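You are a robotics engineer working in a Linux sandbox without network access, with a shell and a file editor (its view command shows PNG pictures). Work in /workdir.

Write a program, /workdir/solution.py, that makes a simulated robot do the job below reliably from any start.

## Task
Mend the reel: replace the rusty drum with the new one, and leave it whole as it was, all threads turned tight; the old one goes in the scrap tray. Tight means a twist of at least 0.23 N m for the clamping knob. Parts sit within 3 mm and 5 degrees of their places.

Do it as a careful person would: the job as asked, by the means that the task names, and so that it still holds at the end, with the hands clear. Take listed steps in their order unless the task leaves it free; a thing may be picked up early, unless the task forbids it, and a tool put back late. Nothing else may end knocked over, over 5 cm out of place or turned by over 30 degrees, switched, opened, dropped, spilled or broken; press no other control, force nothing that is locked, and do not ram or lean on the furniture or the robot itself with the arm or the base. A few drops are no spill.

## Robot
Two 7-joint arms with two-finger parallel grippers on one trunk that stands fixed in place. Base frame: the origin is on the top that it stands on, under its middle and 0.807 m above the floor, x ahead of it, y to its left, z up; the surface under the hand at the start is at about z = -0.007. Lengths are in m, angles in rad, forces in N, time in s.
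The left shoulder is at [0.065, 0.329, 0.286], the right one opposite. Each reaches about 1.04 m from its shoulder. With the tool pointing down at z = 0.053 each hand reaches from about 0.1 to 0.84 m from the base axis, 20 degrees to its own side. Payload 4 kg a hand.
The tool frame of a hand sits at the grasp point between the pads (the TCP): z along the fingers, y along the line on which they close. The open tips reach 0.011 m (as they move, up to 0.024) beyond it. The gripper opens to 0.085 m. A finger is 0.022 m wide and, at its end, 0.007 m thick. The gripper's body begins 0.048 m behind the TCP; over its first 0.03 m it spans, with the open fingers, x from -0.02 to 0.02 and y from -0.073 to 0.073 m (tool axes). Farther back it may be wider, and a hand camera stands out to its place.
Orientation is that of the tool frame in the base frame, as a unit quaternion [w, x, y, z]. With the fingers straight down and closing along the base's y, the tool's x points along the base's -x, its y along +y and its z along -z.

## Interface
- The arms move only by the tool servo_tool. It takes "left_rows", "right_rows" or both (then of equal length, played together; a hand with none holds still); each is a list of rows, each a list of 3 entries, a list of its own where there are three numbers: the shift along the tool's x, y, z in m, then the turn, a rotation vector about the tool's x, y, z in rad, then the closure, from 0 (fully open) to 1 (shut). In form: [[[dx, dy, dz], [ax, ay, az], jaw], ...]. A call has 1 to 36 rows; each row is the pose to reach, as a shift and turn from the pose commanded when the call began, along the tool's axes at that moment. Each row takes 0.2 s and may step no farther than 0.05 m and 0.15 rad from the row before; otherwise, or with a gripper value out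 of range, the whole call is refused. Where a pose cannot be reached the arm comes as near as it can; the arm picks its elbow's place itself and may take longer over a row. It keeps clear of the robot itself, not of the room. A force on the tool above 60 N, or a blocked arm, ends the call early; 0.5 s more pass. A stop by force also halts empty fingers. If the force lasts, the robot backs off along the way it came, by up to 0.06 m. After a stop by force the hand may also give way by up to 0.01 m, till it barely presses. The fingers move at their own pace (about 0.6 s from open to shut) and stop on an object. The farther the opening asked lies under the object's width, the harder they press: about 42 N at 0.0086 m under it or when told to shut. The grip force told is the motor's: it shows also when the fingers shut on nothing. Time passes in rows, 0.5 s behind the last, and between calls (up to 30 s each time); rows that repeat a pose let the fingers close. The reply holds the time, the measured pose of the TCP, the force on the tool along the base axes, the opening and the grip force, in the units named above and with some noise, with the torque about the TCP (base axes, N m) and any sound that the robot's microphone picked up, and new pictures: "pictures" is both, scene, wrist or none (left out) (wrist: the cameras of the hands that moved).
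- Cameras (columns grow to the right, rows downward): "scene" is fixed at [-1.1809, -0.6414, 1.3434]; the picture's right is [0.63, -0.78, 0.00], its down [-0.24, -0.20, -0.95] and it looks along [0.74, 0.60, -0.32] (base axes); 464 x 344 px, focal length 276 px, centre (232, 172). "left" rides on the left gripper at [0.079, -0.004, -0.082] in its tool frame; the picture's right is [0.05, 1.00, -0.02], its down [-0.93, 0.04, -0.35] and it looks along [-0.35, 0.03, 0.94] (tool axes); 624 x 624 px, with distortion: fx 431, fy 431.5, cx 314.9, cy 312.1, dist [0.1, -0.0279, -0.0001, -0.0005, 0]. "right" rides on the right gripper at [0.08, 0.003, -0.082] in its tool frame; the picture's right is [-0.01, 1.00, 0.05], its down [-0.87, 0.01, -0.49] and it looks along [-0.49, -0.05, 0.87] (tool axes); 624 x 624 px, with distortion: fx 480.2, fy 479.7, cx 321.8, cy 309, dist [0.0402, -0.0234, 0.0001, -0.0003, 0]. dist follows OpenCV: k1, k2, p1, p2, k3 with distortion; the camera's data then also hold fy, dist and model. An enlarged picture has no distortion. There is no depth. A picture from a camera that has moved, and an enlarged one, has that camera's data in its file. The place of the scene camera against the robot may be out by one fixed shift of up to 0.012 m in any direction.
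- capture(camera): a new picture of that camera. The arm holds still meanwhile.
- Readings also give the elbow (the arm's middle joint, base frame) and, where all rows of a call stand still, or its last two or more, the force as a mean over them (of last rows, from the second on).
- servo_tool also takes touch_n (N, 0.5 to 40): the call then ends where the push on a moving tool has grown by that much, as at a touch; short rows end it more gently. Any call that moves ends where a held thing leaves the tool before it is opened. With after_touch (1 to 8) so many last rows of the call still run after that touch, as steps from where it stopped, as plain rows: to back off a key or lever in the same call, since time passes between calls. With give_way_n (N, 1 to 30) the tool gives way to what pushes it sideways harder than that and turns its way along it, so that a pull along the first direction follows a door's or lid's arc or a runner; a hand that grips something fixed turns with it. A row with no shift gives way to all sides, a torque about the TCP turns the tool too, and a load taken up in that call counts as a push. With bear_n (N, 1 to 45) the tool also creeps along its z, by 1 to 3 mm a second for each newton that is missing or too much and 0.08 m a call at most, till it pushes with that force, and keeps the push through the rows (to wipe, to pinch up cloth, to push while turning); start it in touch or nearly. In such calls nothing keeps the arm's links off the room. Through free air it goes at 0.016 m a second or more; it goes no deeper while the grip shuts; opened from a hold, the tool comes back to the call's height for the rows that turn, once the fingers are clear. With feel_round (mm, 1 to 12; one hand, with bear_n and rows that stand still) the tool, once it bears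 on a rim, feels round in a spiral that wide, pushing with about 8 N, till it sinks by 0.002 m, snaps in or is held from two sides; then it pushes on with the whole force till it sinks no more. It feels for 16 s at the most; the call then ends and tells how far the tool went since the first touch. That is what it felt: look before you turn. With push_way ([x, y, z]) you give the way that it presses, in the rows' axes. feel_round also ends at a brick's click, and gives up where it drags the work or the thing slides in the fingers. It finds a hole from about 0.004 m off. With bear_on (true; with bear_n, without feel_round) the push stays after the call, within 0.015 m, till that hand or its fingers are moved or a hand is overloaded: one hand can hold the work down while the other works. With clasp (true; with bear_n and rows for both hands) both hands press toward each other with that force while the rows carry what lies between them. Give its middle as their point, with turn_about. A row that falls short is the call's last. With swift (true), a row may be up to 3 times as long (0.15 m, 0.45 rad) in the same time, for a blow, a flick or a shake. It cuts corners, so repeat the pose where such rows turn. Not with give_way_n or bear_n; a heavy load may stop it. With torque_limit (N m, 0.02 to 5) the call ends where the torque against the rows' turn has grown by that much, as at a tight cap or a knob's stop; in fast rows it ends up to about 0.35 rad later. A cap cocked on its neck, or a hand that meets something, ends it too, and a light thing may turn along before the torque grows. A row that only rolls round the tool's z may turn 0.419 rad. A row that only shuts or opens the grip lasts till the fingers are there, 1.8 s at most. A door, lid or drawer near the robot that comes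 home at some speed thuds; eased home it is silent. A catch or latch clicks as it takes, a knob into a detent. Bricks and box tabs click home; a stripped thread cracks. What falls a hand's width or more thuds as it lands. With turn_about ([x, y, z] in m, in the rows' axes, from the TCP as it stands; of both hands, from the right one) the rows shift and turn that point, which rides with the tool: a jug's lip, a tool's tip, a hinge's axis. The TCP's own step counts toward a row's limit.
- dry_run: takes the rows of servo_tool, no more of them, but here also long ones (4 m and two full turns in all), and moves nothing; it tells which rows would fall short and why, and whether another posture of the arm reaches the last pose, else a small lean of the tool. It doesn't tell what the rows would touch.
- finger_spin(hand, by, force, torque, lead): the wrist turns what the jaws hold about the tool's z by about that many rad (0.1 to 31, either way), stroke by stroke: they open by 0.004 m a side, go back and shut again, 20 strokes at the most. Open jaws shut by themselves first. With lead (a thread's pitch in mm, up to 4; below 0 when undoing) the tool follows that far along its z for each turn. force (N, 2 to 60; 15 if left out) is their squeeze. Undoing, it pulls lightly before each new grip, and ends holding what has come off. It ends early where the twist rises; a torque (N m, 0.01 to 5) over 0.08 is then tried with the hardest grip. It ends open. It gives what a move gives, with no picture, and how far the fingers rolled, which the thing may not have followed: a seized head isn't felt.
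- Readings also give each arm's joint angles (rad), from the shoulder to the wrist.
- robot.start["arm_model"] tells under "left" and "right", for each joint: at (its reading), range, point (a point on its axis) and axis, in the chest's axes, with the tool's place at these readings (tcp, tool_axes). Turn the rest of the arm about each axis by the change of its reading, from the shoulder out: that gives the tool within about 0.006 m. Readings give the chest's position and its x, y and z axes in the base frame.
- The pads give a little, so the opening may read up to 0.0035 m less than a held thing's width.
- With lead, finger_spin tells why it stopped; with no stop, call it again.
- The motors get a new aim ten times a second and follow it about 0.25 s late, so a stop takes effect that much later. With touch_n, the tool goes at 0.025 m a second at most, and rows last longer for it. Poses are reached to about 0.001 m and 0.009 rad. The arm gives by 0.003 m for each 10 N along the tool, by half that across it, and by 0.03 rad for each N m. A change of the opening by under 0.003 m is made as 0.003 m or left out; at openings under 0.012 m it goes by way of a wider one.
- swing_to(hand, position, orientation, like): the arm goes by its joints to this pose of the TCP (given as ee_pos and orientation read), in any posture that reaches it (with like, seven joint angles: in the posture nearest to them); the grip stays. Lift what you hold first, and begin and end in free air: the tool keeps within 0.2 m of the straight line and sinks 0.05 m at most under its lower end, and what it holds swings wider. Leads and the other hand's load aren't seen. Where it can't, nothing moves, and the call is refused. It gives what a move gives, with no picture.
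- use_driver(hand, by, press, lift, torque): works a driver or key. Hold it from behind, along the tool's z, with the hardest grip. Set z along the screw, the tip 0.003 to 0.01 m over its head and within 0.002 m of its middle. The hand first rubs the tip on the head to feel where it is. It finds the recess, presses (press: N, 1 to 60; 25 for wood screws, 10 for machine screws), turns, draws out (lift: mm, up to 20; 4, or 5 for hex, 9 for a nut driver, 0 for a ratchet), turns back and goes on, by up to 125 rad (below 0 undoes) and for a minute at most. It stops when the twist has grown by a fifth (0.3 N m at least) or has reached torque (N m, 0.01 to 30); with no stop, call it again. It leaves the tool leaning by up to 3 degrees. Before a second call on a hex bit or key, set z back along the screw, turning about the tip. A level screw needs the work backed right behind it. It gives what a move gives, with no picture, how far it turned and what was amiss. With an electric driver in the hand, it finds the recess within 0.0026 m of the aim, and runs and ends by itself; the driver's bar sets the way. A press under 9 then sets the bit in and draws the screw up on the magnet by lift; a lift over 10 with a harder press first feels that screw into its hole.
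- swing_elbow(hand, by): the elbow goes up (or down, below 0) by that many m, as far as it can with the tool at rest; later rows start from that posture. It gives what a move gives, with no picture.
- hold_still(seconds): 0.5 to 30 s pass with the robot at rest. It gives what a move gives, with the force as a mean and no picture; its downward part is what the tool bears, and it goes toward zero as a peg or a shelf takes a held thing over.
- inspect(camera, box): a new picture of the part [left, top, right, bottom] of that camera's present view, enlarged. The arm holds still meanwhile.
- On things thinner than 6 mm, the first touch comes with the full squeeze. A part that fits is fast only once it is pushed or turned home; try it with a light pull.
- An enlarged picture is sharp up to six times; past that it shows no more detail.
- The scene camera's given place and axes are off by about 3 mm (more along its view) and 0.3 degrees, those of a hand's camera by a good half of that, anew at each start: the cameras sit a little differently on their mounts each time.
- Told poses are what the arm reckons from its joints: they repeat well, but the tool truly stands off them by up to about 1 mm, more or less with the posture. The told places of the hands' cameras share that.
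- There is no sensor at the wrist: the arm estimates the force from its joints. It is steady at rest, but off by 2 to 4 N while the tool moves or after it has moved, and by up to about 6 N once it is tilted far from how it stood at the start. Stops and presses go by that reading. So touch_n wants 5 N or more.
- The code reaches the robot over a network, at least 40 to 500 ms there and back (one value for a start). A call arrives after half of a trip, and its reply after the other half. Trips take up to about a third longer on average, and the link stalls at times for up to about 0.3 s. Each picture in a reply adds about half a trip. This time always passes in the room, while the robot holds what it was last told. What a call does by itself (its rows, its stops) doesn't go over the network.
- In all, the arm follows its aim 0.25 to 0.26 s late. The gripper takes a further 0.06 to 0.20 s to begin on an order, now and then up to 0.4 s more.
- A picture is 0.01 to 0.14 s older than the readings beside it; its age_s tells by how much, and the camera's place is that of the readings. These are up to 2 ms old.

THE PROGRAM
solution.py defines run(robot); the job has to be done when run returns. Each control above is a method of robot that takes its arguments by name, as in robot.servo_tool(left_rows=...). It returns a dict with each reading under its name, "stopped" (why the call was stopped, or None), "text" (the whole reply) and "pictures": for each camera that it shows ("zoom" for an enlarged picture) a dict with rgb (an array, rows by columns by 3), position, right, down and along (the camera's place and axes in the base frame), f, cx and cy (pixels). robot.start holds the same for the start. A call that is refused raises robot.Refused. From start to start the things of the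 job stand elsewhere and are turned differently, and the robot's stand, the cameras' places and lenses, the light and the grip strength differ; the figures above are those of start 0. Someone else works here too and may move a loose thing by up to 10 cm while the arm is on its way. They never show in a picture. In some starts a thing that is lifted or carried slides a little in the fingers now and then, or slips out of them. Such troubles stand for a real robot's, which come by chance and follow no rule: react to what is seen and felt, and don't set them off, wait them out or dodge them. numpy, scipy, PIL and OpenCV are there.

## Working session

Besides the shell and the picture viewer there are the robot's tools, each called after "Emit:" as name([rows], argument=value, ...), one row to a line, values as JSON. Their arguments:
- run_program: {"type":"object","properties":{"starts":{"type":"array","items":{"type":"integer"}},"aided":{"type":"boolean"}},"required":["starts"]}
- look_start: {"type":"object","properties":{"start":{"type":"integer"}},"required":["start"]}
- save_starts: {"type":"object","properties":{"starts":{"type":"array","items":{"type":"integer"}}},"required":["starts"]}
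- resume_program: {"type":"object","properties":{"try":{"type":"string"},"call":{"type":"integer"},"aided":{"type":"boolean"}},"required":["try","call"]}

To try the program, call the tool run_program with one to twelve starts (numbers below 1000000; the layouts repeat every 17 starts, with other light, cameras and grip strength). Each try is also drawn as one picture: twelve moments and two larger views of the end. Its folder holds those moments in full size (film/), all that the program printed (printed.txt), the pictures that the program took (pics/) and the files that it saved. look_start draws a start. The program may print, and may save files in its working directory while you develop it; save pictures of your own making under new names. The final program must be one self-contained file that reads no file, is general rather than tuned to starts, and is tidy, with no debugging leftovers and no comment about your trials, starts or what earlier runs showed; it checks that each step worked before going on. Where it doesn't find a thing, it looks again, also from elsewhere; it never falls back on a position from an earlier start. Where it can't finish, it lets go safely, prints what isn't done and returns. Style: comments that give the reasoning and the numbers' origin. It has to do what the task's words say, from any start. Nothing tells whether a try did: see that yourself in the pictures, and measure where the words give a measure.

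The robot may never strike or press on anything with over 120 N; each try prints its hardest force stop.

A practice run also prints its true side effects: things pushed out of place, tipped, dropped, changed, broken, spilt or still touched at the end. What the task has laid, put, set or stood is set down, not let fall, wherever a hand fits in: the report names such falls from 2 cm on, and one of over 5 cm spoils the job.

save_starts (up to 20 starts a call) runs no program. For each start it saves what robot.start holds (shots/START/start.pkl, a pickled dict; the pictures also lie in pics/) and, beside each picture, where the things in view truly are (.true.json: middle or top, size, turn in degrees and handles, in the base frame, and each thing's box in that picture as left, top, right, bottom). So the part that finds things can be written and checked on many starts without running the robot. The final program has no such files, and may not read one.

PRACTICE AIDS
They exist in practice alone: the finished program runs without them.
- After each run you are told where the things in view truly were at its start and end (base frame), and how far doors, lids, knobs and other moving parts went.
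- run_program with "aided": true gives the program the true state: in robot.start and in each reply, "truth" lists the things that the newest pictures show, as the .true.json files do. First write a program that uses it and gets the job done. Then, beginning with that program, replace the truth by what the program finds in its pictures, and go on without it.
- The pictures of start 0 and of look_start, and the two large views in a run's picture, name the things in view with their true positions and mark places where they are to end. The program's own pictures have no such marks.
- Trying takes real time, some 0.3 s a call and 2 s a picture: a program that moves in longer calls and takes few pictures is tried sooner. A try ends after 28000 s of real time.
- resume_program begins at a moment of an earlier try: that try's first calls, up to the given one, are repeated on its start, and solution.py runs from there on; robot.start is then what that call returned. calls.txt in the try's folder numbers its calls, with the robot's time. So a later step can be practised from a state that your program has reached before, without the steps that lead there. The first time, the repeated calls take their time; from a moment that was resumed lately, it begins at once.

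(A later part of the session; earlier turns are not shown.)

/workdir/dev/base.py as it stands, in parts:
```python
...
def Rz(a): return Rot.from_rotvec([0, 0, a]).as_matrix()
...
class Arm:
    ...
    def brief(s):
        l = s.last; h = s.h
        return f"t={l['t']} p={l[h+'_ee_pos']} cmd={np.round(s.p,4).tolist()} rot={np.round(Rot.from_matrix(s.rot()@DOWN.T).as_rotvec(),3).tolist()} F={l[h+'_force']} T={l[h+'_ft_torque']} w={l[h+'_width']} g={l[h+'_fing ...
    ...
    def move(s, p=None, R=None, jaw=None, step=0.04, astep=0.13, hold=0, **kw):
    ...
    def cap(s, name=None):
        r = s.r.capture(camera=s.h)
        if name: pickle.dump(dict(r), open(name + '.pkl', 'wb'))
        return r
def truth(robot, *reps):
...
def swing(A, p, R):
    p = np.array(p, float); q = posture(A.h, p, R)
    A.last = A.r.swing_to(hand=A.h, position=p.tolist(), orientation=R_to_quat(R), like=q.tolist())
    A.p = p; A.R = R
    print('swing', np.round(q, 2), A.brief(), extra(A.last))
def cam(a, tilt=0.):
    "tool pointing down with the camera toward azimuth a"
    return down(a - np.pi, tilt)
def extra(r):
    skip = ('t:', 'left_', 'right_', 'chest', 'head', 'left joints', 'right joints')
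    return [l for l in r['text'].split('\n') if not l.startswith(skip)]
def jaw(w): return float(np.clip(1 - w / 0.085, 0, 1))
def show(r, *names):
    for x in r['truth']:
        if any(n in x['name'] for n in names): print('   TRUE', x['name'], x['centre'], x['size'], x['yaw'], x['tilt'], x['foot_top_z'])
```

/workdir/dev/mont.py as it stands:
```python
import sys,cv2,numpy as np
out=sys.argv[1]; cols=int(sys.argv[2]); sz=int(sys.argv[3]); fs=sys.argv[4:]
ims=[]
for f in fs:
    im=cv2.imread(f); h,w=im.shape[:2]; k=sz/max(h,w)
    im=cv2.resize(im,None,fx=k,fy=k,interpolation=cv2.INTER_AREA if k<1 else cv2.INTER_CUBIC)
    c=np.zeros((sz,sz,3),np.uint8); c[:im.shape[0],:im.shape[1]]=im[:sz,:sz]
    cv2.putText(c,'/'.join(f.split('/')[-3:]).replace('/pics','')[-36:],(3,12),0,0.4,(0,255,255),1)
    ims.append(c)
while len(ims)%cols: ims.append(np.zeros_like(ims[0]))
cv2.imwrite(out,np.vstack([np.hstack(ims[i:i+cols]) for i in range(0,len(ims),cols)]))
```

```bash
cd /workdir && head -27 runs/004_start1/printed.txt | cut -c1-330; ls runs/004_start1/pics | grep png | tr '\n' ' '; P=runs/004_start1/pics; F=($(ls $P/*_right.png)); python3 dev/mont.py /tmp/a.png 4 470 ${F[2]} ${F[4]} ${F[7]} ${F[9]} ${F[11]} ${F[13]} ${F[14]} $P/*zoom.png
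```

```text
swing [-1.12  0.14  0.    2.01  0.    0.99  0.02] t=2.9 p=[0.4596, 0.111, 0.2862] cmd=[0.2, 0.62, 0.22] rot=[-0.002, -0.002, 0.253] F=[1.8, 1.0, 0.2] T=[-0.04, 0.16, -0.07] w=0.0853 g=0.1 stop=stopped (left hand): the arm was blocked; the commanded pose is now the measured one q=[0.442, 0.372, -0.084, 1.466, 0.031, 1.302, 2.361]
swing [ 1.05  0.16  0.    2.06 -0.    0.92 -0.05] t=11.7 p=[0.2175, -0.0542, 0.1996] cmd=[0.217, -0.054, 0.2] rot=[-0.005, -0.002, -2.136] F=[1.7, -2.5, -2.9] T=[0.53, 0.27, 0.04] w=0.0853 g=0.0 stop=None q=[1.021, 0.168, -0.03, 2.059, 0.005, 0.92, -0.049] ['stops so far: 1']
t=16.5 p=[0.2166, -0.0542, 0.1082] cmd=[0.217, -0.054, 0.108] rot=[-0.005, 0.005, 1.943] F=[1.2, -2.2, 1.0] T=[0.42, 0.22, 0.07] w=0.0853 g=0.1 stop=None q=[1.332, 0.361, 0.353, 2.217, -0.213, 0.599, -2.023] ['stops so far: 1']
t=19.7 p=[0.217, -0.0537, 0.1079] cmd=[0.217, -0.054, 0.108] rot=[0.0, 0.0, 2.943] F=[0.7, -1.6, 0.2] T=[0.33, 0.03, -0.08] w=0.0853 g=0.1 stop=None q=[1.108, 0.353, 0.075, 2.21, -0.047, 0.581, -1.199] ['stops so far: 1']
t=22.9 p=[0.2174, -0.054, 0.1082] cmd=[0.217, -0.054, 0.108] rot=[-0.005, -0.0, -2.239] F=[0.4, -2.2, 0.4] T=[0.31, 0.17, -0.12] w=0.0853 g=0.0 stop=None q=[0.89, 0.367, -0.199, 2.199, 0.124, 0.59, -0.276] ['stops so far: 1']
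t=26.2 p=[0.2171, -0.0543, 0.1078] cmd=[0.217, -0.054, 0.108] rot=[0.002, -0.002, -1.143] F=[-0.6, -1.8, 2.3] T=[0.31, -0.1, -0.21] w=0.0853 g=0.0 stop=None q=[0.66, 0.405, -0.501, 2.199, 0.342, 0.607, 0.59] ['stops so far: 1']
t=29.4 p=[0.2172, -0.0543, 0.1079] cmd=[0.217, -0.054, 0.108] rot=[0.004, 0.0, -0.044] F=[-0.1, -1.3, 1.0] T=[0.25, -0.02, -0.07] w=0.0853 g=0.1 stop=None q=[0.433, 0.492, -0.817, 2.192, 0.576, 0.681, 1.445] ['stops so far: 1']
0.07 t=31.8 p=[0.2172, -0.0543, 0.1079] cmd=[0.217, -0.054, 0.108] rot=[0.004, 0.0, -0.044] F=[-0.2, -1.4, 1.2] T=[0.27, -0.04, -0.06] w=0.0704 g=0.1 stop=None q=[0.433, 0.49, -0.817, 2.192, 0.576, 0.679, 1.445]
0.05 t=34.2 p=[0.2172, -0.0543, 0.1079] cmd=[0.217, -0.054, 0.108] rot=[0.004, 0.0, -0.044] F=[-0.1, -1.3, 1.2] T=[0.25, -0.02, -0.07] w=0.0503 g=0.1 stop=None q=[0.433, 0.49, -0.817, 2.192, 0.576, 0.679, 1.445]
0.03 t=36.6 p=[0.2172, -0.0543, 0.1079] cmd=[0.217, -0.054, 0.108] rot=[0.004, 0.0, -0.044] F=[-0.2, -1.3, 1.1] T=[0.26, -0.03, -0.07] w=0.0303 g=0.1 stop=None q=[0.433, 0.49, -0.817, 2.192, 0.576, 0.679, 1.445]
0.01 t=38.9 p=[0.2172, -0.0543, 0.1079] cmd=[0.217, -0.054, 0.108] rot=[0.004, 0.0, -0.044] F=[-0.1, -1.3, 1.1] T=[0.25, -0.03, -0.07] w=0.0105 g=0.1 stop=None q=[0.433, 0.49, -0.817, 2.192, 0.576, 0.679, 1.445]
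0.0 t=41.1 p=[0.2172, -0.0543, 0.1079] cmd=[0.217, -0.054, 0.108] rot=[0.004, 0.0, -0.044] F=[-0.3, -1.2, 1.1] T=[0.24, -0.06, -0.07] w=0.0 g=61.1 stop=None q=[0.433, 0.49, -0.817, 2.192, 0.576, 0.679, 1.445]
0.085 t=43.9 p=[0.2172, -0.0543, 0.1078] cmd=[0.217, -0.054, 0.108] rot=[0.004, 0.0, -0.044] F=[-0.3, -1.4, 1.2] T=[0.26, -0.06, -0.07] w=0.0853 g=0.1 stop=None q=[0.433, 0.49, -0.817, 2.192, 0.576, 0.679, 1.445]
t=50.5 p=[0.2166, -0.054, 0.0802] cmd=[0.217, -0.054, 0.08] rot=[-0.0, -0.0, -2.318] F=[-1.8, -0.3, 0.2] T=[0.16, -0.18, -0.03] w=0.0503 g=0.1 stop=None q=[0.922, 0.435, -0.168, 2.236, 0.154, 0.482, -0.386]
   TRUE clamping knob [0.217, -0.054, 0.063] [0.032, 0.032, 0.017] 2.0 0 [0.055, 0.072]
t=53.4 p=[0.2169, -0.0541, 0.0804] cmd=[0.217, -0.054, 0.08] rot=[-0.0, -0.003, -2.321] F=[-1.9, -0.5, 0.2] T=[0.18, -0.21, -0.05] w=0.0323 g=51.2 stop=None q=[0.923, 0.435, -0.166, 2.236, 0.154, 0.482, -0.387]
   TRUE clamping knob [0.217, -0.054, 0.063] [0.032, 0.032, 0.017] 2.0 0 [0.055, 0.072]
t=82.0 p=[0.2168, -0.0543, 0.0818] cmd=[0.2168, -0.0543, 0.0818] rot=[-0.002, 0.0, 0.819] F=[-0.7, -2.1, 0.4] T=[0.27, -0.14, -0.08] w=0.0476 g=0.1 stop=None q=[0.321, 0.695, -1.049, 2.215, 0.918, 0.773, 1.957] ['stops so far: 1', 'fingers rolled: -6.283', 'strokes: 3']
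   TRUE reel frame [0.217, -0.054, 0.034] [0.162, 0.099, 0.069] -111.0 0 [0.0, 0.069]
   TRUE clamping knob [0.217, -0.054, 0.065] [0.032, 0.032, 0.017] 2.0 0 [0.056, 0.073]
t=120.2 p=[0.2168, -0.0541, 0.0829] cmd=[0.2168, -0.0541, 0.0829] rot=[-0.002, -0.008, 0.815] F=[-0.1, -0.4, -0.2] T=[0.18, 0.0, -0.08] w=0.0476 g=0.4 stop=None q=[0.321, 0.691, -1.056, 2.218, 0.929, 0.777, 1.939] ['stops so far: 1', 'fingers rolled: -6.283', 'strokes: 3']
   TRUE reel frame [0.217, -0.054, 0.034] [0.162, 0.099, 0.069] -110.0 0 [0.0, 0.069]
   TRUE clamping knob [0.217, -0.054, 0.066] [0.032, 0.032, 0.017] 2.0 0 [0.057, 0.074]
t=159.7 p=[0.2159, -0.0536, 0.0846] cmd=[0.2159, -0.0536, 0.0846] rot=[0.006, -0.002, 0.816] F=[-0.4, -1.1, 0.7] T=[0.22, -0.06, -0.12] w=0.0476 g=0.1 stop=None q=[0.304, 0.695, -1.073, 2.217, 0.92, 0.78, 1.953] ['stops so far: 1', 'fingers rolled: -6.283', 'strokes: 3']
   TRUE reel frame [0.216, -0.054, 0.034] [0.162, 0.099, 0.069] -110.0 0 [0.0, 0.069]
   TRUE clamping knob [0.216, -0.054, 0.067] [0.032, 0.032, 0.017] 1.0 0 [0.058, 0.076]
t=197.8 p=[0.216, -0.0551, 0.0855] cmd=[0.216, -0.0551, 0.0855] rot=[0.0, 0.016, 0.821] F=[-0.4, -0.7, -0.6] T=[0.13, -0.03, -0.13] w=0.0476 g=0.1 stop=None q=[0.29, 0.709, -1.091, 2.204, 0.906, 0.806, 1.972] ['stops so far: 1', 'fingers rolled: -6.283', 'strokes: 3']
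000_left.png 000_right.png 000_scene.png 004_right.png 006_right.png 009_right.png 012_right.png 014_right.png 017_right.png 019_right.png 021_right.png 024_right.png 026_right.png 029_right.png 031_right.png 035_right.png 036_zoom.png 038_right.png 041_right.png 044_right.png 047_right.png 050_right.png 053_right.png 056_right.png 
```

View /tmp/a.png

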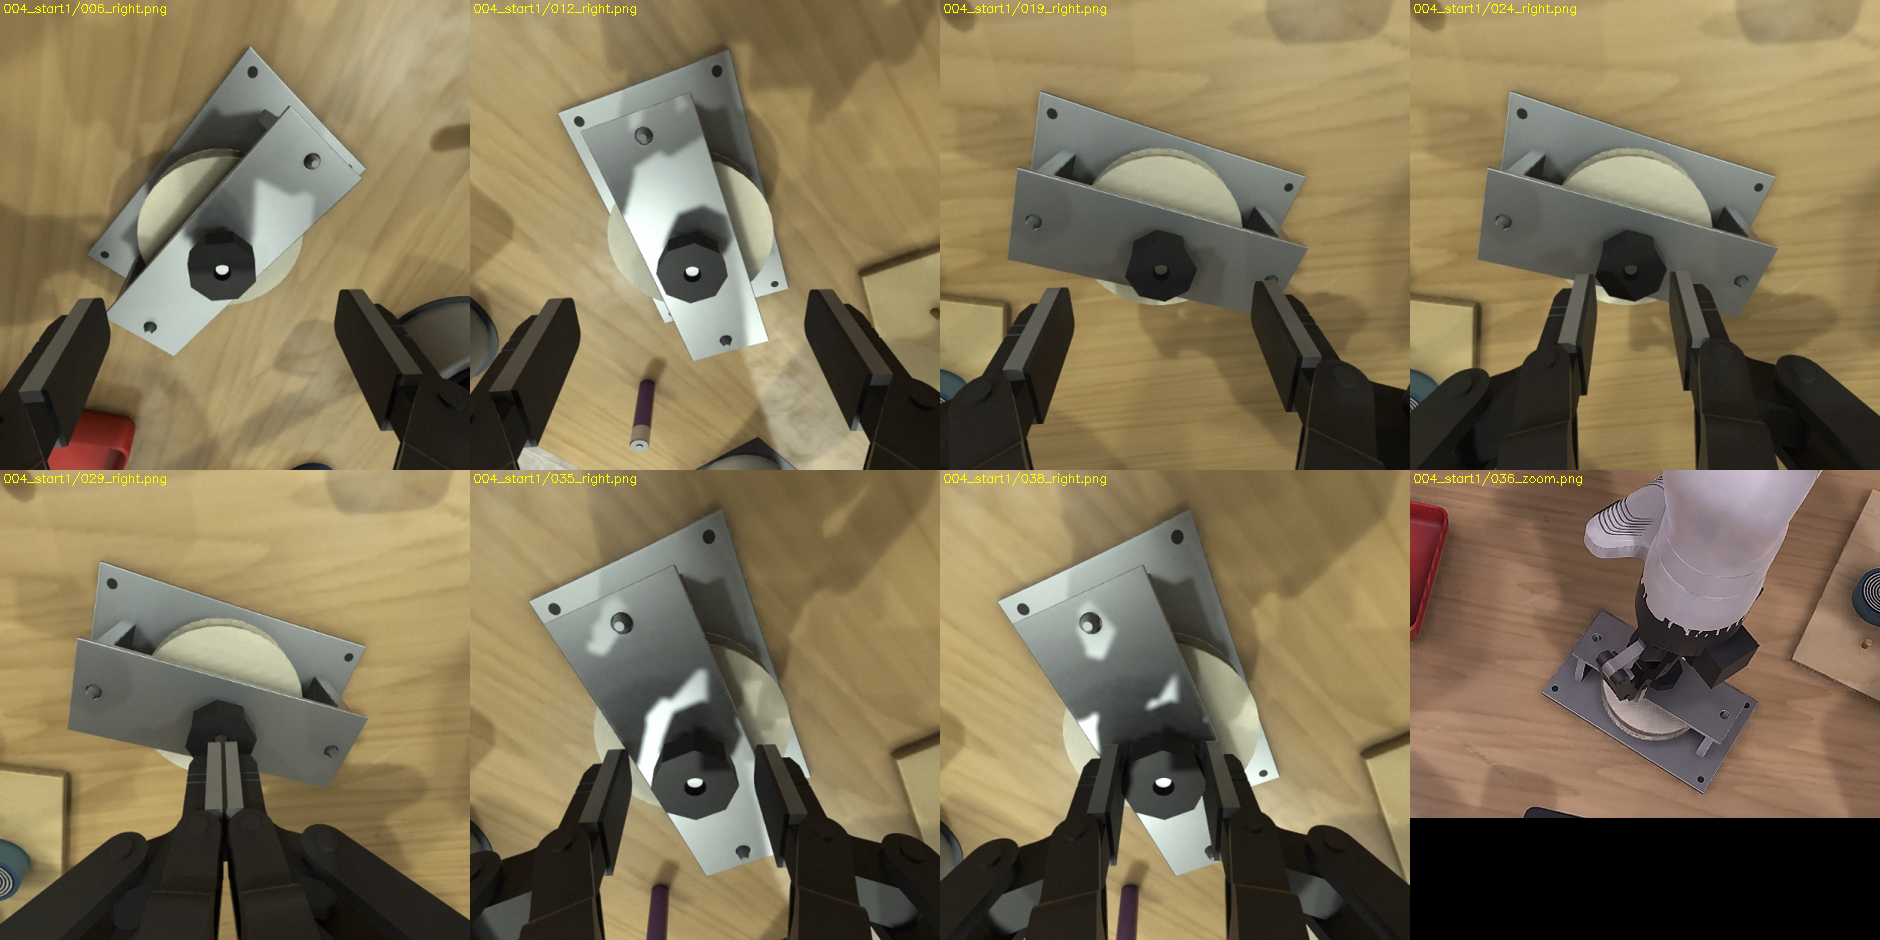

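```bash
cd /workdir && cat > dev/e3.py <<'EOF'
def run(robot):
    T = truth(robot)
    L = Arm(robot, 'left'); A = Arm(robot, 'right')
    for a in (L, A):
        a.move([0.28, a.p[1], a.p[2]], step=0.02); print(a.brief(), extra(a.last))
    swing(L, [0.15, 0.62, 0.22], cam(1.1))
    swing(A, [0.2, -0.05, 0.2], cam(2.6))
    for y, z, t in [(-0.1, 0.3, -1.0), (0.0, 0.42, -1.0), (-0.1, 0.55, -0.9)]:
        try:
            swing(A, [0.3, y, z], cam(np.pi+0.5, t) @ Rz(0.0)); A.cap()
        except robot.Refused as e: print(e)
    robot.capture(camera='scene')
EOF
cat dev/base.py dev/e3.py > solution.py
python3 dev/mont.py /tmp/a.png 3 620 shots/{1,18,35,9,26,43}/pics/000_scene.png
```

```text
(no output)
```

Emit:
run_program(starts=[9], aided=true)

```text
start 9: the program ran to its end; ended at 21 s after 10 calls; force stops 0; side effects: none; picture: runs/005_start9/film.png
truly, at the start (base frame, m): reel frame middle [0.248, -0.044, 0.033], turned -67.0 degrees; new drum middle [0.218, -0.324, 0.014], turned -32.0 degrees; strap spool middle [0.248, -0.044, 0.034], turned -67.0 degrees; side plate middle [0.248, -0.044, 0.052], turned -67.0 degrees; clamping knob middle [0.248, -0.044, 0.063], turned -17.0 degrees; reel scrap top [0.167, 0.159, 0.003], turned -87.0 degrees; punch waste drawer middle [0.46, 0.361, 0.011], slid to 0.0 (shut 0.0, open 0.117); punch lever middle [0.554, 0.362, 0.281], turned to -0.0 degrees (shut 0.0, open 60.0); heavy hole punch middle [0.496, 0.362, 0.05], turned -89.0 degrees; punch pins middle [0.565, 0.362, 0.074], slid to -0.0 (shut 0.0, open 0.015); reel leaflet middle [0.551, -0.106, 0.267], turned -96.0 degrees; scrap tray middle [0.167, 0.159, 0.013], turned -87.0 degrees; leaflet riser middle [0.533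, -0.104, 0.067], turned -96.0 degrees; reel parts board middle [0.259, -0.335, 0.008], turned -86.0 degrees; postage label printer print button middle [0.499, -0.471, 0.093], slid to -0.0 (shut 0.0, open 0.002); label roll lid middle [0.576, -0.443, 0.097], turned to -0.0 degrees (shut 0.0, open 100.0)
truly, at the end (base frame, m): reel frame middle [0.248, -0.044, 0.033], turned -67.0 degrees; new drum middle [0.218, -0.324, 0.014], turned -32.0 degrees; strap spool middle [0.248, -0.044, 0.034], turned -67.0 degrees; side plate middle [0.248, -0.044, 0.052], turned -67.0 degrees; clamping knob middle [0.248, -0.044, 0.063], turned -17.0 degrees; reel scrap top [0.167, 0.159, 0.003], turned -87.0 degrees; reel leaflet middle [0.551, -0.106, 0.267], turned -96.0 degrees
truly, parts that move: punch waste drawer slides from 0 (shut) to 117 (open) mm: 0 at the start, 0 to 0 on the way, 0 at the end; punch lever turns from 0 (shut) to 60 (open) degrees: -0 at the start, -0 to -0 on the way, -0 at the end; punch pins slides from 0 (shut) to 15 (open) mm: -0 at the start, -0 to -0 on the way, -0 at the end; postage label printer print button slides from 0 (shut) to 2 (open) mm: -0 at the start, -0 to -0 on the way, -0 at the end; label roll lid turns from 0 (shut) to 100 (open) degrees: -0 at the start, -0 to -0 on the way, -0 at the end
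t=1.6 p=[0.2803, 0.336, 0.1814] cmd=[0.28, 0.3357, 0.1814] rot=[0.0, -0.004, 0.002] F=[3.4, -1.8, -0.6] T=[0.33, 0.52, 0.16] w=0.0852 g=0.0 stop=None q=[-1.433, 0.312, -1.641, 2.323, 0.41, 0.881, 2.66] []
t=2.7 p=[0.2801, -0.2177, 0.3502] cmd=[0.28, -0.2174, 0.3505] rot=[0.0, -0.002, 0.0] F=[-0.8, 0.5, 0.2] T=[-0.13, -0.22, -0.12] w=0.0852 g=0.1 stop=None q=[1.419, -0.253, 0.723, 1.878, 0.169, 1.457, 2.41] []
swing [-1.27  0.1   0.    2.06  0.    0.98  0.17] t=10.5 p=[0.1501, 0.6196, 0.2198] cmd=[0.15, 0.62, 0.22] rot=[-0.002, -0.0, -2.042] F=[1.8, -1.5, -0.8] T=[0.22, 0.33, 0.17] w=0.0852 g=0.0 stop=None q=[-1.328, 0.103, -0.061, 2.058, 0.009, 0.983, 0.162] []
swing [ 1.11  0.15  0.    2.08 -0.    0.91  1.49] t=13.9 p=[0.2003, -0.0501, 0.2003] cmd=[0.2, -0.05, 0.2] rot=[-0.002, 0.002, -0.54] F=[0.0, -0.7, 0.0] T=[-0.05, -0.08, 0.09] w=0.0852 g=0.1 stop=None q=[1.122, 0.154, 0.026, 2.073, -0.007, 0.918, 1.508] []
it found no way there; nothing moved
swing [ 1.52 -0.21  0.    2.14  1.11  0.92  1.54] t=17.9 p=[0.3002, -0.0, 0.4197] cmd=[0.3, 0.0, 0.42] rot=[0.253, -0.975, 0.459] F=[-0.8, 0.9, -0.3] T=[-0.13, -0.1, -0.06] w=0.0852 g=0.1 stop=None q=[1.471, -0.215, -0.028, 2.14, 1.105, 0.902, 1.552] []
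swing [ 1.34 -0.46  0.    1.78  0.67  1.21  2.27] t=20.9 p=[0.2999, -0.1004, 0.5505] cmd=[0.3, -0.1, 0.55] rot=[0.226, -0.882, 0.464] F=[-1.3, 1.7, 1.7] T=[-0.25, 0.11, -0.18] w=0.0852 g=0.1 stop=None q=[1.318, -0.461, -0.003, 1.773, 0.661, 1.206, 2.279] []
```

```bash
cd /workdir && P=runs/005_start9/pics; ls $P | grep png| tr '\n' ' '; F=($(ls $P/*_right.png)); python3 dev/mont.py /tmp/a.png 2 624 ${F[1]} ${F[2]}; cat ${F[1]%.png}.json ${F[2]%.png}.json
```

```text
000_left.png 000_right.png 000_scene.png 009_right.png 011_right.png 012_scene.png {"position": [0.2045, -0.0576, 0.4004], "right": [-0.5044, 0.8572, 0.1039], "down": [0.1906, -0.0068, 0.9817], "along": [0.8421, 0.515, -0.1599], "f": 472.1, "cx": 323.5, "cy": 312.0, "fy": 473.4, "dist": [0.0948, -0.0154, 0.0022, -0.0005, 0], "model": "radial", "age_s": 0.038}{"position": [0.2027, -0.1581, 0.5419], "right": [-0.4914, 0.8647, 0.1037], "down": [0.2737, 0.0403, 0.9609], "along": [0.8267, 0.5007, -0.2565], "f": 472.1, "cx": 323.5, "cy": 312.0, "fy": 473.4, "dist": [0.0948, -0.0154, 0.0022, -0.0005, 0], "model": "radial", "age_s": 0.028}
```

View /tmp/a.png

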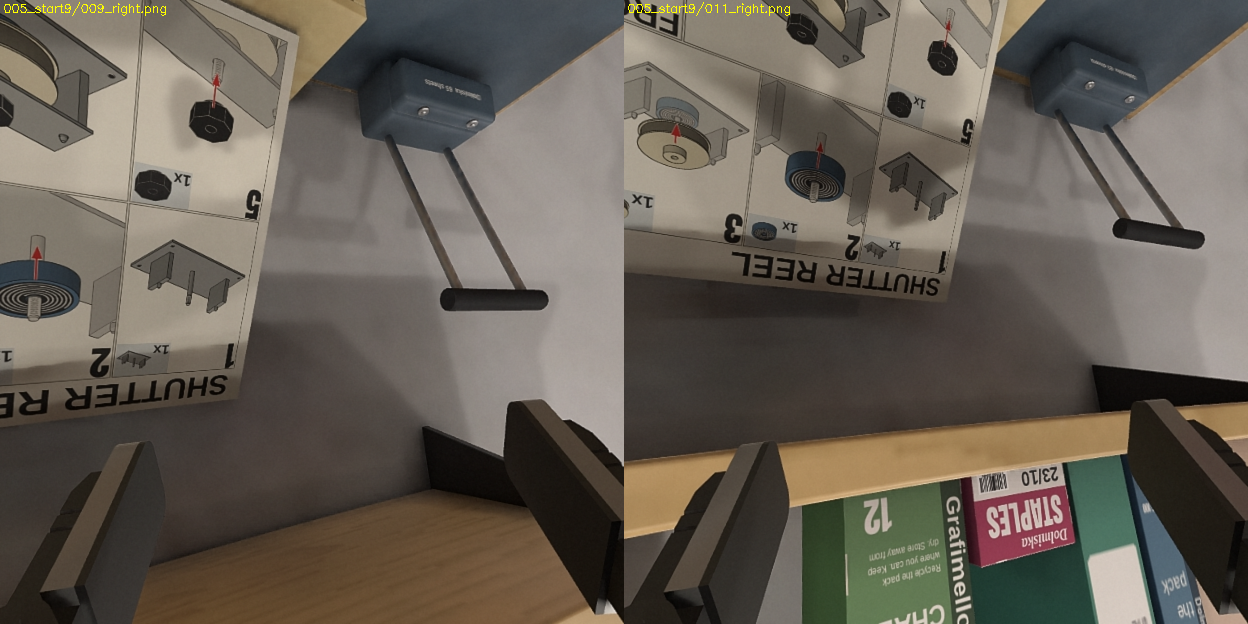

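```bash
cd /workdir && cat > dev/util.py <<'EOF'
import json, cv2, numpy as np, glob, pickle
def load(f):
    f=f.replace('.png','').replace('.json','')
    d=json.load(open(f+'.json')); d={k:(np.array(v) if isinstance(v,list) else v) for k,v in d.items()}
    d['rgb']=cv2.imread(f+'.png')[...,::-1].copy(); return d
def ray(p,u,v):
    K=np.array([[p['f'],0,p['cx']],[0,p.get('fy',p['f']),p['cy']],[0,0,1.]])
    x=cv2.undistortPoints(np.array([[[u,v]]],float),K,np.array(p.get('dist',np.zeros(5)),float))[0,0]
    return p['right']*x[0]+p['down']*x[1]+p['along']
EOF
cd dev && python3 -c "
from util import *
a=load('../runs/005_start9/pics/011_right'); s=load('../runs/005_start9/pics/000_scene')
for u in (180,230,300): print(u,[(v,tuple(int(x) for x in s['rgb'][v,u])) for v in range(9,22,1)][:13:2])
n=np.cross(ray(a,200,443),ray(a,480,417))
for u,v in ((180,14),(232,15),(300,16)):
    r=ray(s,u,v); print(s['position']+r*((a['position']-s['position'])@n)/(r@n))
b=load('../runs/005_start9/pics/009_right')
for uv in ((170,560),(428,489)):
    r=ray(b,*uv); print(b['position']+r*(0.54-b['position'][2])/r[2])
"
```

```text
180 [(9, (164, 129, 89)), (11, (166, 131, 92)), (13, (165, 130, 91)), (15, (130, 104, 77)), (17, (76, 68, 61)), (19, (74, 67, 63)), (21, (75, 69, 65))]
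230 [(9, (155, 120, 80)), (11, (157, 122, 82)), (13, (163, 127, 87)), (15, (89, 69, 45)), (17, (42, 36, 31)), (19, (41, 36, 34)), (21, (41, 38, 35))]
300 [(9, (131, 98, 66)), (11, (135, 102, 70)), (13, (138, 107, 77)), (15, (69, 52, 39)), (17, (59, 53, 48)), (19, (58, 52, 47)), (21, (58, 51, 47))]
[0.40322669 0.12228644 0.53855305]
[0.40050346 0.00177697 0.53816517]
[ 0.39820426 -0.15527316  0.53763233]
[0.70828091 0.05363473 0.54      ]
[0.7071489  0.38028933 0.54      ]
```

```bash
cd /workdir && cat > dev/e4.py <<'EOF'
def tip(w): return 0.0105 + np.sqrt(0.05705**2 - (w/2 - 0.0051)**2) - 0.043
def run(robot):
    T = truth(robot)
    A = Arm(robot, 'right'); A.jaw = 1.0
    c = np.array(T['reel frame']['centre']); yaw = np.radians(T['reel frame']['yaw']) + np.pi
    def views(c, z, yaws, tilt=True):
        for a in yaws:
            A.move([c[0], c[1], z], cam(a), astep=0.14); r = A.cap()
        if tilt:
            A.move(np.array([c[0], c[1], z - 0.02]) + 0.06*np.array([np.cos(a), np.sin(a), 0]), cam(a, -0.6)); r = A.cap()
            robot.inspect(camera='right', box=[190, 170, 440, 420])
            A.move([c[0], c[1], z], cam(a))
        return r
    def lower(z):
        A.move([A.p[0], A.p[1], z], step=0.001, touch_n=5); print('lower', A.brief(), extra(A.last))
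    def elbow():
        A.last = robot.swing_elbow(hand='right', by=0.3); print('elbow', A.brief(), extra(A.last))
    A.move(A.p + [0, 0, 0.03], step=0.005); show(A.cap(), 'knob')
    A.move([0.36, 0.0, 0.12], cam(yaw)); elbow()
    A.move([0.36, 0.0, 0.035]); lower(0.02)
    A.move(jaw=jaw(0.05), hold=2); A.move(A.p + [0, 0, 0.05]); show(A.cap(), 'knob'); A.move([0.36, 0, 0.11])
    for w, y in ((0.085, 0.09), (0.052, 0.09), (0.032, 0.09), (0.02, 0.09)):
        A.move([0.36, y, 0.08], jaw=jaw(w)); A.move([0.36, y, tip(w) + 0.005], hold=2); lower(0.005); print(w, tip(w))
        A.move(A.p + [0, 0, 0.03])
    A.move([0.36, 0.09, 0.12], jaw=0)
    views(c, 0.10, [yaw, yaw + 0.8, yaw + 1.57])
    A.move(R=cam(yaw), jaw=jaw(0.065)); A.move([c[0], c[1], 0.053 + tip(0.048) - 0.006], step=0.01)
    A.move(jaw=jaw(0.04), hold=3); print(A.brief()); A.cap()
    A.move(A.p + [0, 0, 0.04], step=0.004); print(A.brief()); show(A.cap(), 'plate', 'frame')
    A.move([0.36, 0.0, 0.11]); A.cap(); A.move([0.36, 0.0, 0.045]); lower(0.03)
    A.move(jaw=jaw(0.065), hold=2); A.move(A.p + [0, 0, 0.07]); show(A.cap(), 'knob', 'plate')
    A.move(jaw=0); r = views(c, 0.10, [yaw, yaw + 0.8, yaw + 1.57]); show(r, 'spool', 'frame')
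    A.move(R=cam(yaw), jaw=jaw(0.04)); A.move([c[0], c[1], 0.051 + tip(0.022) - 0.010], step=0.005, touch_n=8)
    A.move(jaw=jaw(0.01), hold=3); print(A.brief()); A.cap()
    A.move(A.p + [0, 0, 0.065], step=0.004); print(A.brief()); show(A.cap(), 'spool', 'frame', 'drum')
    A.move([0.36, -0.13, A.p[2]]); A.cap(); A.move([0.36, -0.13, 0.055]); lower(0.03)
    A.move(jaw=jaw(0.04), hold=2); A.move([0.36, -0.13, 0.10]); show(A.cap(), 'spool')
    A.move(jaw=0); r = views(c, 0.095, [yaw, yaw + 0.8, yaw + 1.57]); show(r, 'drum', 'frame')
    A.move(R=cam(yaw), jaw=jaw(0.068)); A.move([c[0], c[1], 0.006 + tip(0.051)], step=0.005, touch_n=8); print(A.brief())
    A.move(jaw=jaw(0.04), hold=3); print(A.brief()); A.cap()
    A.move(A.p + [0, 0, 0.08], step=0.004); print(A.brief()); show(A.cap(), 'frame', 'drum')
    A.move([0.281, 0.229, A.p[2]]); A.cap(); A.move([0.281, 0.229, 0.04]); lower(0.02)
    A.move(jaw=jaw(0.065), hold=2); A.move([0.281, 0.229, 0.10]); show(A.cap(), 'drum')
    A.move(jaw=0); r = views(c, 0.095, [yaw, yaw + 0.8, yaw + 1.57]); show(r, 'drum', 'frame')
    a = yaw + 1.57
    A.move([c[0], c[1], 0.1], cam(yaw - 1.57))
    a = yaw - 1.57
    A.move(np.array([c[0], c[1], 0.13]) + 0.04*np.array([np.cos(a), np.sin(a), 0]), cam(a, -0.85), touch_n=10); A.cap()
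EOF
cat dev/base.py dev/e4.py > solution.py
```

```text
(no output)
```

Emit:
resume_program(try="004_start1", call=43, aided=true)

```text
start 1: the program ran to its end; ended at 428 s after 112 calls; force stops 1, the hardest at 71 N; side effects: none; picture: runs/006_start1/film.png
truly, at the start (base frame, m): reel frame middle [0.217, -0.054, 0.034], turned -111.0 degrees; new drum middle [0.355, -0.241, 0.015], turned 124.0 degrees; strap spool middle [0.217, -0.054, 0.035], turned -111.0 degrees; side plate middle [0.217, -0.054, 0.053], turned -111.0 degrees; clamping knob middle [0.217, -0.054, 0.063], turned 2.0 degrees; reel scrap top [0.281, 0.229, 0.004], turned -90.0 degrees; reel leaflet middle [0.633, -0.023, 0.267], turned -87.0 degrees; leaflet riser middle [0.615, -0.024, 0.067], turned -87.0 degrees; reel parts board middle [0.345, -0.311, 0.008], turned -106.0 degrees; label roll lid middle [0.67, -0.362, 0.094], turned to -0.0 degrees (shut 0.0, open 100.0); postage label printer middle [0.625, -0.363, 0.044], turned -88.0 degrees; scrap tray middle [0.281, 0.229, 0.014], turned -90.0 degrees; punch lever middle [0.635, 0.442, 0.283], turned to -0.0 degrees (shut 0.0, open 60.0)
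truly, at the end (base frame, m): reel frame middle [0.225, -0.041, 0.034], turned -107.0 degrees; new drum middle [0.355, -0.241, 0.015], turned 124.0 degrees; strap spool middle [0.225, -0.041, 0.035], turned -111.0 degrees; side plate middle [0.284, 0.242, 0.019], turned -107.0 degrees; clamping knob middle [0.347, -0.093, 0.008], turned 1.0 degrees; rusty drum middle [0.225, -0.041, 0.011], turned -108.0 degrees; reel scrap top [0.281, 0.229, 0.004], turned -90.0 degrees; reel leaflet middle [0.633, -0.023, 0.267], turned -87.0 degrees; alkaline battery middle [0.084, -0.156, 0.025], turned -169.0 degrees; leaflet riser middle [0.615, -0.024, 0.067], turned -87.0 degrees; reel parts board middle [0.345, -0.311, 0.008], turned -106.0 degrees; scrap tray middle [0.281, 0.229, 0.014], turned -90.0 degrees; punch lever middle [0.635, 0.442, 0.283], turned to -0.0 degrees (shut 0.0, open 60.0); sticky tape middle [0.023, 0.201, 0.009], turned -107.0 degrees; punch waste drawer middle [0.54, 0.44, 0.012], slid to 0.0 (shut 0.0, open 0.118); heavy hole punch middle [0.576, 0.441, 0.051], turned -88.0 degrees
truly, parts that move: label roll lid turns from 0 (shut) to 100 (open) degrees: -0 at the start, -0 to -0 on the way, -0 at the end; punch lever turns from 0 (shut) to 60 (open) degrees: -0 at the start, -0 to -0 on the way, -0 at the end; punch waste drawer slides from 0 (shut) to 118 (open) mm: 0 at the start, 0 to 0 on the way, 0 at the end; middle left bench drawer slides from 0 (shut) to 450 (open) mm: 0 at the start, 0 to 0 on the way, 0 at the end
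, 0.022]
   TRUE rusty drum [0.224, -0.041, 0.011] [0.051, 0.051, 0.015] -107.0 0 [0.003, 0.019]
STOP stopped in row 10 (right hand): the force on the tool changed by as much as was asked; the commanded pose now lies on the row's line, as far along as the tool got
t=384.0 p=[0.2212, -0.0546, 0.0571] cmd=[0.2212, -0.0546, 0.0571] rot=[-0.019, 0.028, -1.864] F=[0.3, -1.3, 4.1] T=[0.23, 0.08, 0.05] w=0.0683 g=0.4 stop=stopped in row 10 (right hand): the force on the tool changed by as much as was asked; the commanded pose now lies on the row's line, as far along as the tool got q=[0.646, 0.553, -0.487, 2.239, 0.517, 0.459, -0.265]
t=386.0 p=[0.2212, -0.0535, 0.0613] cmd=[0.2212, -0.0546, 0.0571] rot=[-0.002, 0.019, -1.862] F=[1.2, -2.0, 11.4] T=[0.77, -0.01, -0.15] w=0.0473 g=83.1 stop=None q=[0.66, 0.538, -0.483, 2.239, 0.518, 0.466, -0.276]
t=391.4 p=[0.22, -0.0547, 0.1368] cmd=[0.2212, -0.0546, 0.1371] rot=[-0.016, 0.028, -1.864] F=[1.8, -2.5, -1.1] T=[0.33, 0.34, -0.19] w=0.0473 g=82.9 stop=None q=[0.48, 0.375, -0.679, 2.145, 0.311, 0.726, -0.082]
   TRUE reel frame [0.225, -0.041, 0.034] [0.162, 0.099, 0.069] -107.0 0 [0.0, 0.069]
   TRUE new drum [0.355, -0.241, 0.015] [0.051, 0.051, 0.015] 124.0 0 [0.007, 0.022]
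   TRUE rusty drum [0.225, -0.041, 0.011] [0.051, 0.051, 0.015] -108.0 0 [0.003, 0.019]
STOP stopped in row 7 (right hand): the force on the tool changed by as much as was asked; the commanded pose now lies on the row's line, as far along as the tool got
lower t=398.4 p=[0.2809, 0.23, 0.0385] cmd=[0.2809, 0.23, 0.0385] rot=[-0.005, 0.03, -1.866] F=[1.9, -0.2, 1.5] T=[0.09, 0.15, -0.11] w=0.0473 g=82.9 stop=stopped in row 7 (right hand): the force on the tool changed by as much as was asked; the commanded pose now lies on the row's line, as far along as the tool got q=[0.942, 1.018, -0.499, 1.223, 0.473, 1.004, -0.211] ['stops so far: 2, the hardest at 71 N', "stopped in row 7 (right hand): the force on the tool changed by as much as was asked; the commanded pose now lies on the row's line, as far along as the tool got"]
   TRUE new drum [0.355, -0.241, 0.015] [0.051, 0.051, 0.015] 124.0 0 [0.007, 0.022]
   TRUE rusty drum [0.225, -0.041, 0.011] [0.051, 0.051, 0.015] -108.0 0 [0.003, 0.019]
   TRUE reel frame [0.225, -0.041, 0.034] [0.162, 0.099, 0.069] -107.0 0 [0.0, 0.069]
   TRUE new drum [0.355, -0.241, 0.015] [0.051, 0.051, 0.015] 124.0 0 [0.007, 0.022]
   TRUE rusty drum [0.225, -0.041, 0.011] [0.051, 0.051, 0.015] -108.0 0 [0.003, 0.019]
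```

```bash
cd /workdir && sed 's/stop=stopped[^q]*q=/ST q=/; s/the force on the tool changed.*tool got/touch/' runs/006_start1/printed.txt | head -30 | cut -c1-250; P=runs/006_start1/pics; F=($(ls $P/*_right.png)); echo ${#F[@]};  python3 dev/mont.py /tmp/a.png 4 400 ${F[@]:0:12}
```

```text
   TRUE clamping knob [0.218, -0.055, 0.105] [0.032, 0.032, 0.017] -118.0 1 [0.096, 0.114]
elbow t=264.6 p=[0.2469, -0.0446, 0.1228] cmd=[0.36, 0.0, 0.12] rot=[-0.013, -0.008, 2.401] F=[-0.5, -2.8, 0.6] T=[0.39, -0.06, -0.03] w=0.0323 g=82.8 stop=None q=[0.319, 1.588, -2.115, 2.105, 1.299, 2.051, 3.06] ['right hand out of reach, approached
STOP stopped in row 4 (right hand): touch
lower t=267.5 p=[0.2466, -0.0447, 0.081] cmd=[0.2466, -0.0447, 0.081] rot=[-0.018, -0.013, 2.394] F=[1.3, -0.2, 2.8] T=[-0.04, 0.3, -0.03] w=0.0323 g=83.0 ST q=[0.316, 1.686, -2.056, 2.155, 1.405, 2.047, 3.058] ['stops so far: 1', "stopped in row 4 (
   TRUE clamping knob [0.242, -0.045, 0.063] [0.032, 0.032, 0.017] -87.0 0 [0.054, 0.072]
STOP stopped in row 3 (right hand): touch
lower t=276.2 p=[0.247, -0.0353, 0.0651] cmd=[0.247, -0.0353, 0.0651] rot=[-0.018, -0.003, 2.385] F=[-0.7, -1.1, 3.2] T=[0.05, 0.03, -0.04] w=0.0857 g=1.4 ST q=[0.33, 1.723, -2.028, 2.136, 1.457, 2.049, 3.072] ['stops so far: 1', "stopped in row 3 (r
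0.085 0.010580651109285709
STOP stopped in row 3 (right hand): touch
lower t=281.4 p=[0.2477, -0.0333, 0.0778] cmd=[0.2477, -0.0333, 0.0778] rot=[0.01, 0.028, 2.375] F=[0.5, -0.8, 6.4] T=[0.01, 0.23, -0.12] w=0.0517 g=1.4 ST q=[0.33, 1.705, -2.056, 2.093, 1.417, 2.056, 3.084] ['stops so far: 1', "stopped in row 3 (rig
0.052 0.02058382522011766
STOP stopped in row 3 (right hand): the force on the tool passed its limit at 71 N (the readings are from after the stop); the commanded pose is now the measured one
STOP stopped in row 4 (right hand): touch
lower t=286.9 p=[0.2458, -0.0336, 0.0919] cmd=[0.2458, -0.0336, 0.0919] rot=[0.008, 0.02, 2.371] F=[0.4, -1.8, 3.2] T=[0.19, 0.11, 0.08] w=0.0323 g=0.0 ST q=[0.33, 1.665, -2.066, 2.089, 1.379, 2.044, 3.065] ['stops so far: 2, the hardest at 71 N', "s
0.032 0.023499040170345778
STOP stopped in row 3 (right hand): touch
lower t=292.5 p=[0.247, -0.0309, 0.0868] cmd=[0.247, -0.0309, 0.0868] rot=[0.01, 0.023, 2.359] F=[2.6, 1.4, 1.2] T=[-0.22, 0.28, 0.01] w=0.0204 g=0.0 ST q=[0.333, 1.681, -2.061, 2.084, 1.398, 2.047, 3.065] ['stops so far: 2, the hardest at 71 N', "st
0.02 0.024339181028582735
t=310.0 p=[0.2113, -0.0039, 0.0726] cmd=[0.219, -0.055, 0.0683] rot=[-0.557, -0.231, 0.792] F=[-1.1, -1.3, 0.8] T=[0.09, 0.09, 0.17] w=0.0401 g=0.1 stop=None q=[0.909, 1.031, -1.007, 1.833, 1.061, 1.543, 1.539]
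t=313.2 p=[0.1954, 0.0116, 0.1063] cmd=[0.219, -0.055, 0.1083] rot=[-0.557, -0.231, 0.792] F=[0.3, -1.7, -0.8] T=[0.26, -0.07, -0.27] w=0.0401 g=0.1 stop=None q=[0.941, 0.991, -1.051, 1.765, 1.002, 1.618, 1.573]
   TRUE reel frame [0.227, -0.042, 0.034] [0.162, 0.099, 0.069] -107.0 0 [0.0, 0.069]
   TRUE side plate [0.226, -0.042, 0.053] [0.141, 0.048, 0.003] -107.0 0 [0.052, 0.054]
STOP stopped in row 4 (right hand): touch
lower t=318.2 p=[0.1454, -0.0132, 0.0183] cmd=[0.1454, -0.0132, 0.0183] rot=[-0.557, -0.231, 0.792] F=[-1.3, -2.1, 2.6] T=[0.11, 0.03, 0.23] w=0.0411 g=0.1 ST q=[1.072, 1.14, -0.962, 1.873, 1.077, 1.464, 1.333] ['stops so far: 2, the hardest at 71 N'
   TRUE side plate [0.227, -0.042, 0.053] [0.141, 0.048, 0.003] -107.0 0 [0.052, 0.054]
   TRUE clamping knob [0.347, -0.093, 0.008] [0.032, 0.032, 0.017] 1.0 180 [0.0, 0.017]
   TRUE reel frame [0.228, -0.043, 0.034] [0.162, 0.099, 0.069] -107.0 0 [0.0, 0.069]
   TRUE strap spool [0.228, -0.043, 0.035] [0.09, 0.09, 0.032] -107.0 0 [0.019, 0.051]
STOP stopped in row 7 (right hand): touch
t=345.0 p=[0.2213, -0.0546, 0.0789] cmd=[0.221, -0.056, 0.0772] rot=[-0.014, 0.019, -1.867] F=[0.7, -0.7, 4.8] T=[0.12, 0.08, -0.09] w=0.0095 g=0.4 stop=None q=[0.586, 0.51, -0.574, 2.217, 0.499, 0.545, -0.264]
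32
```

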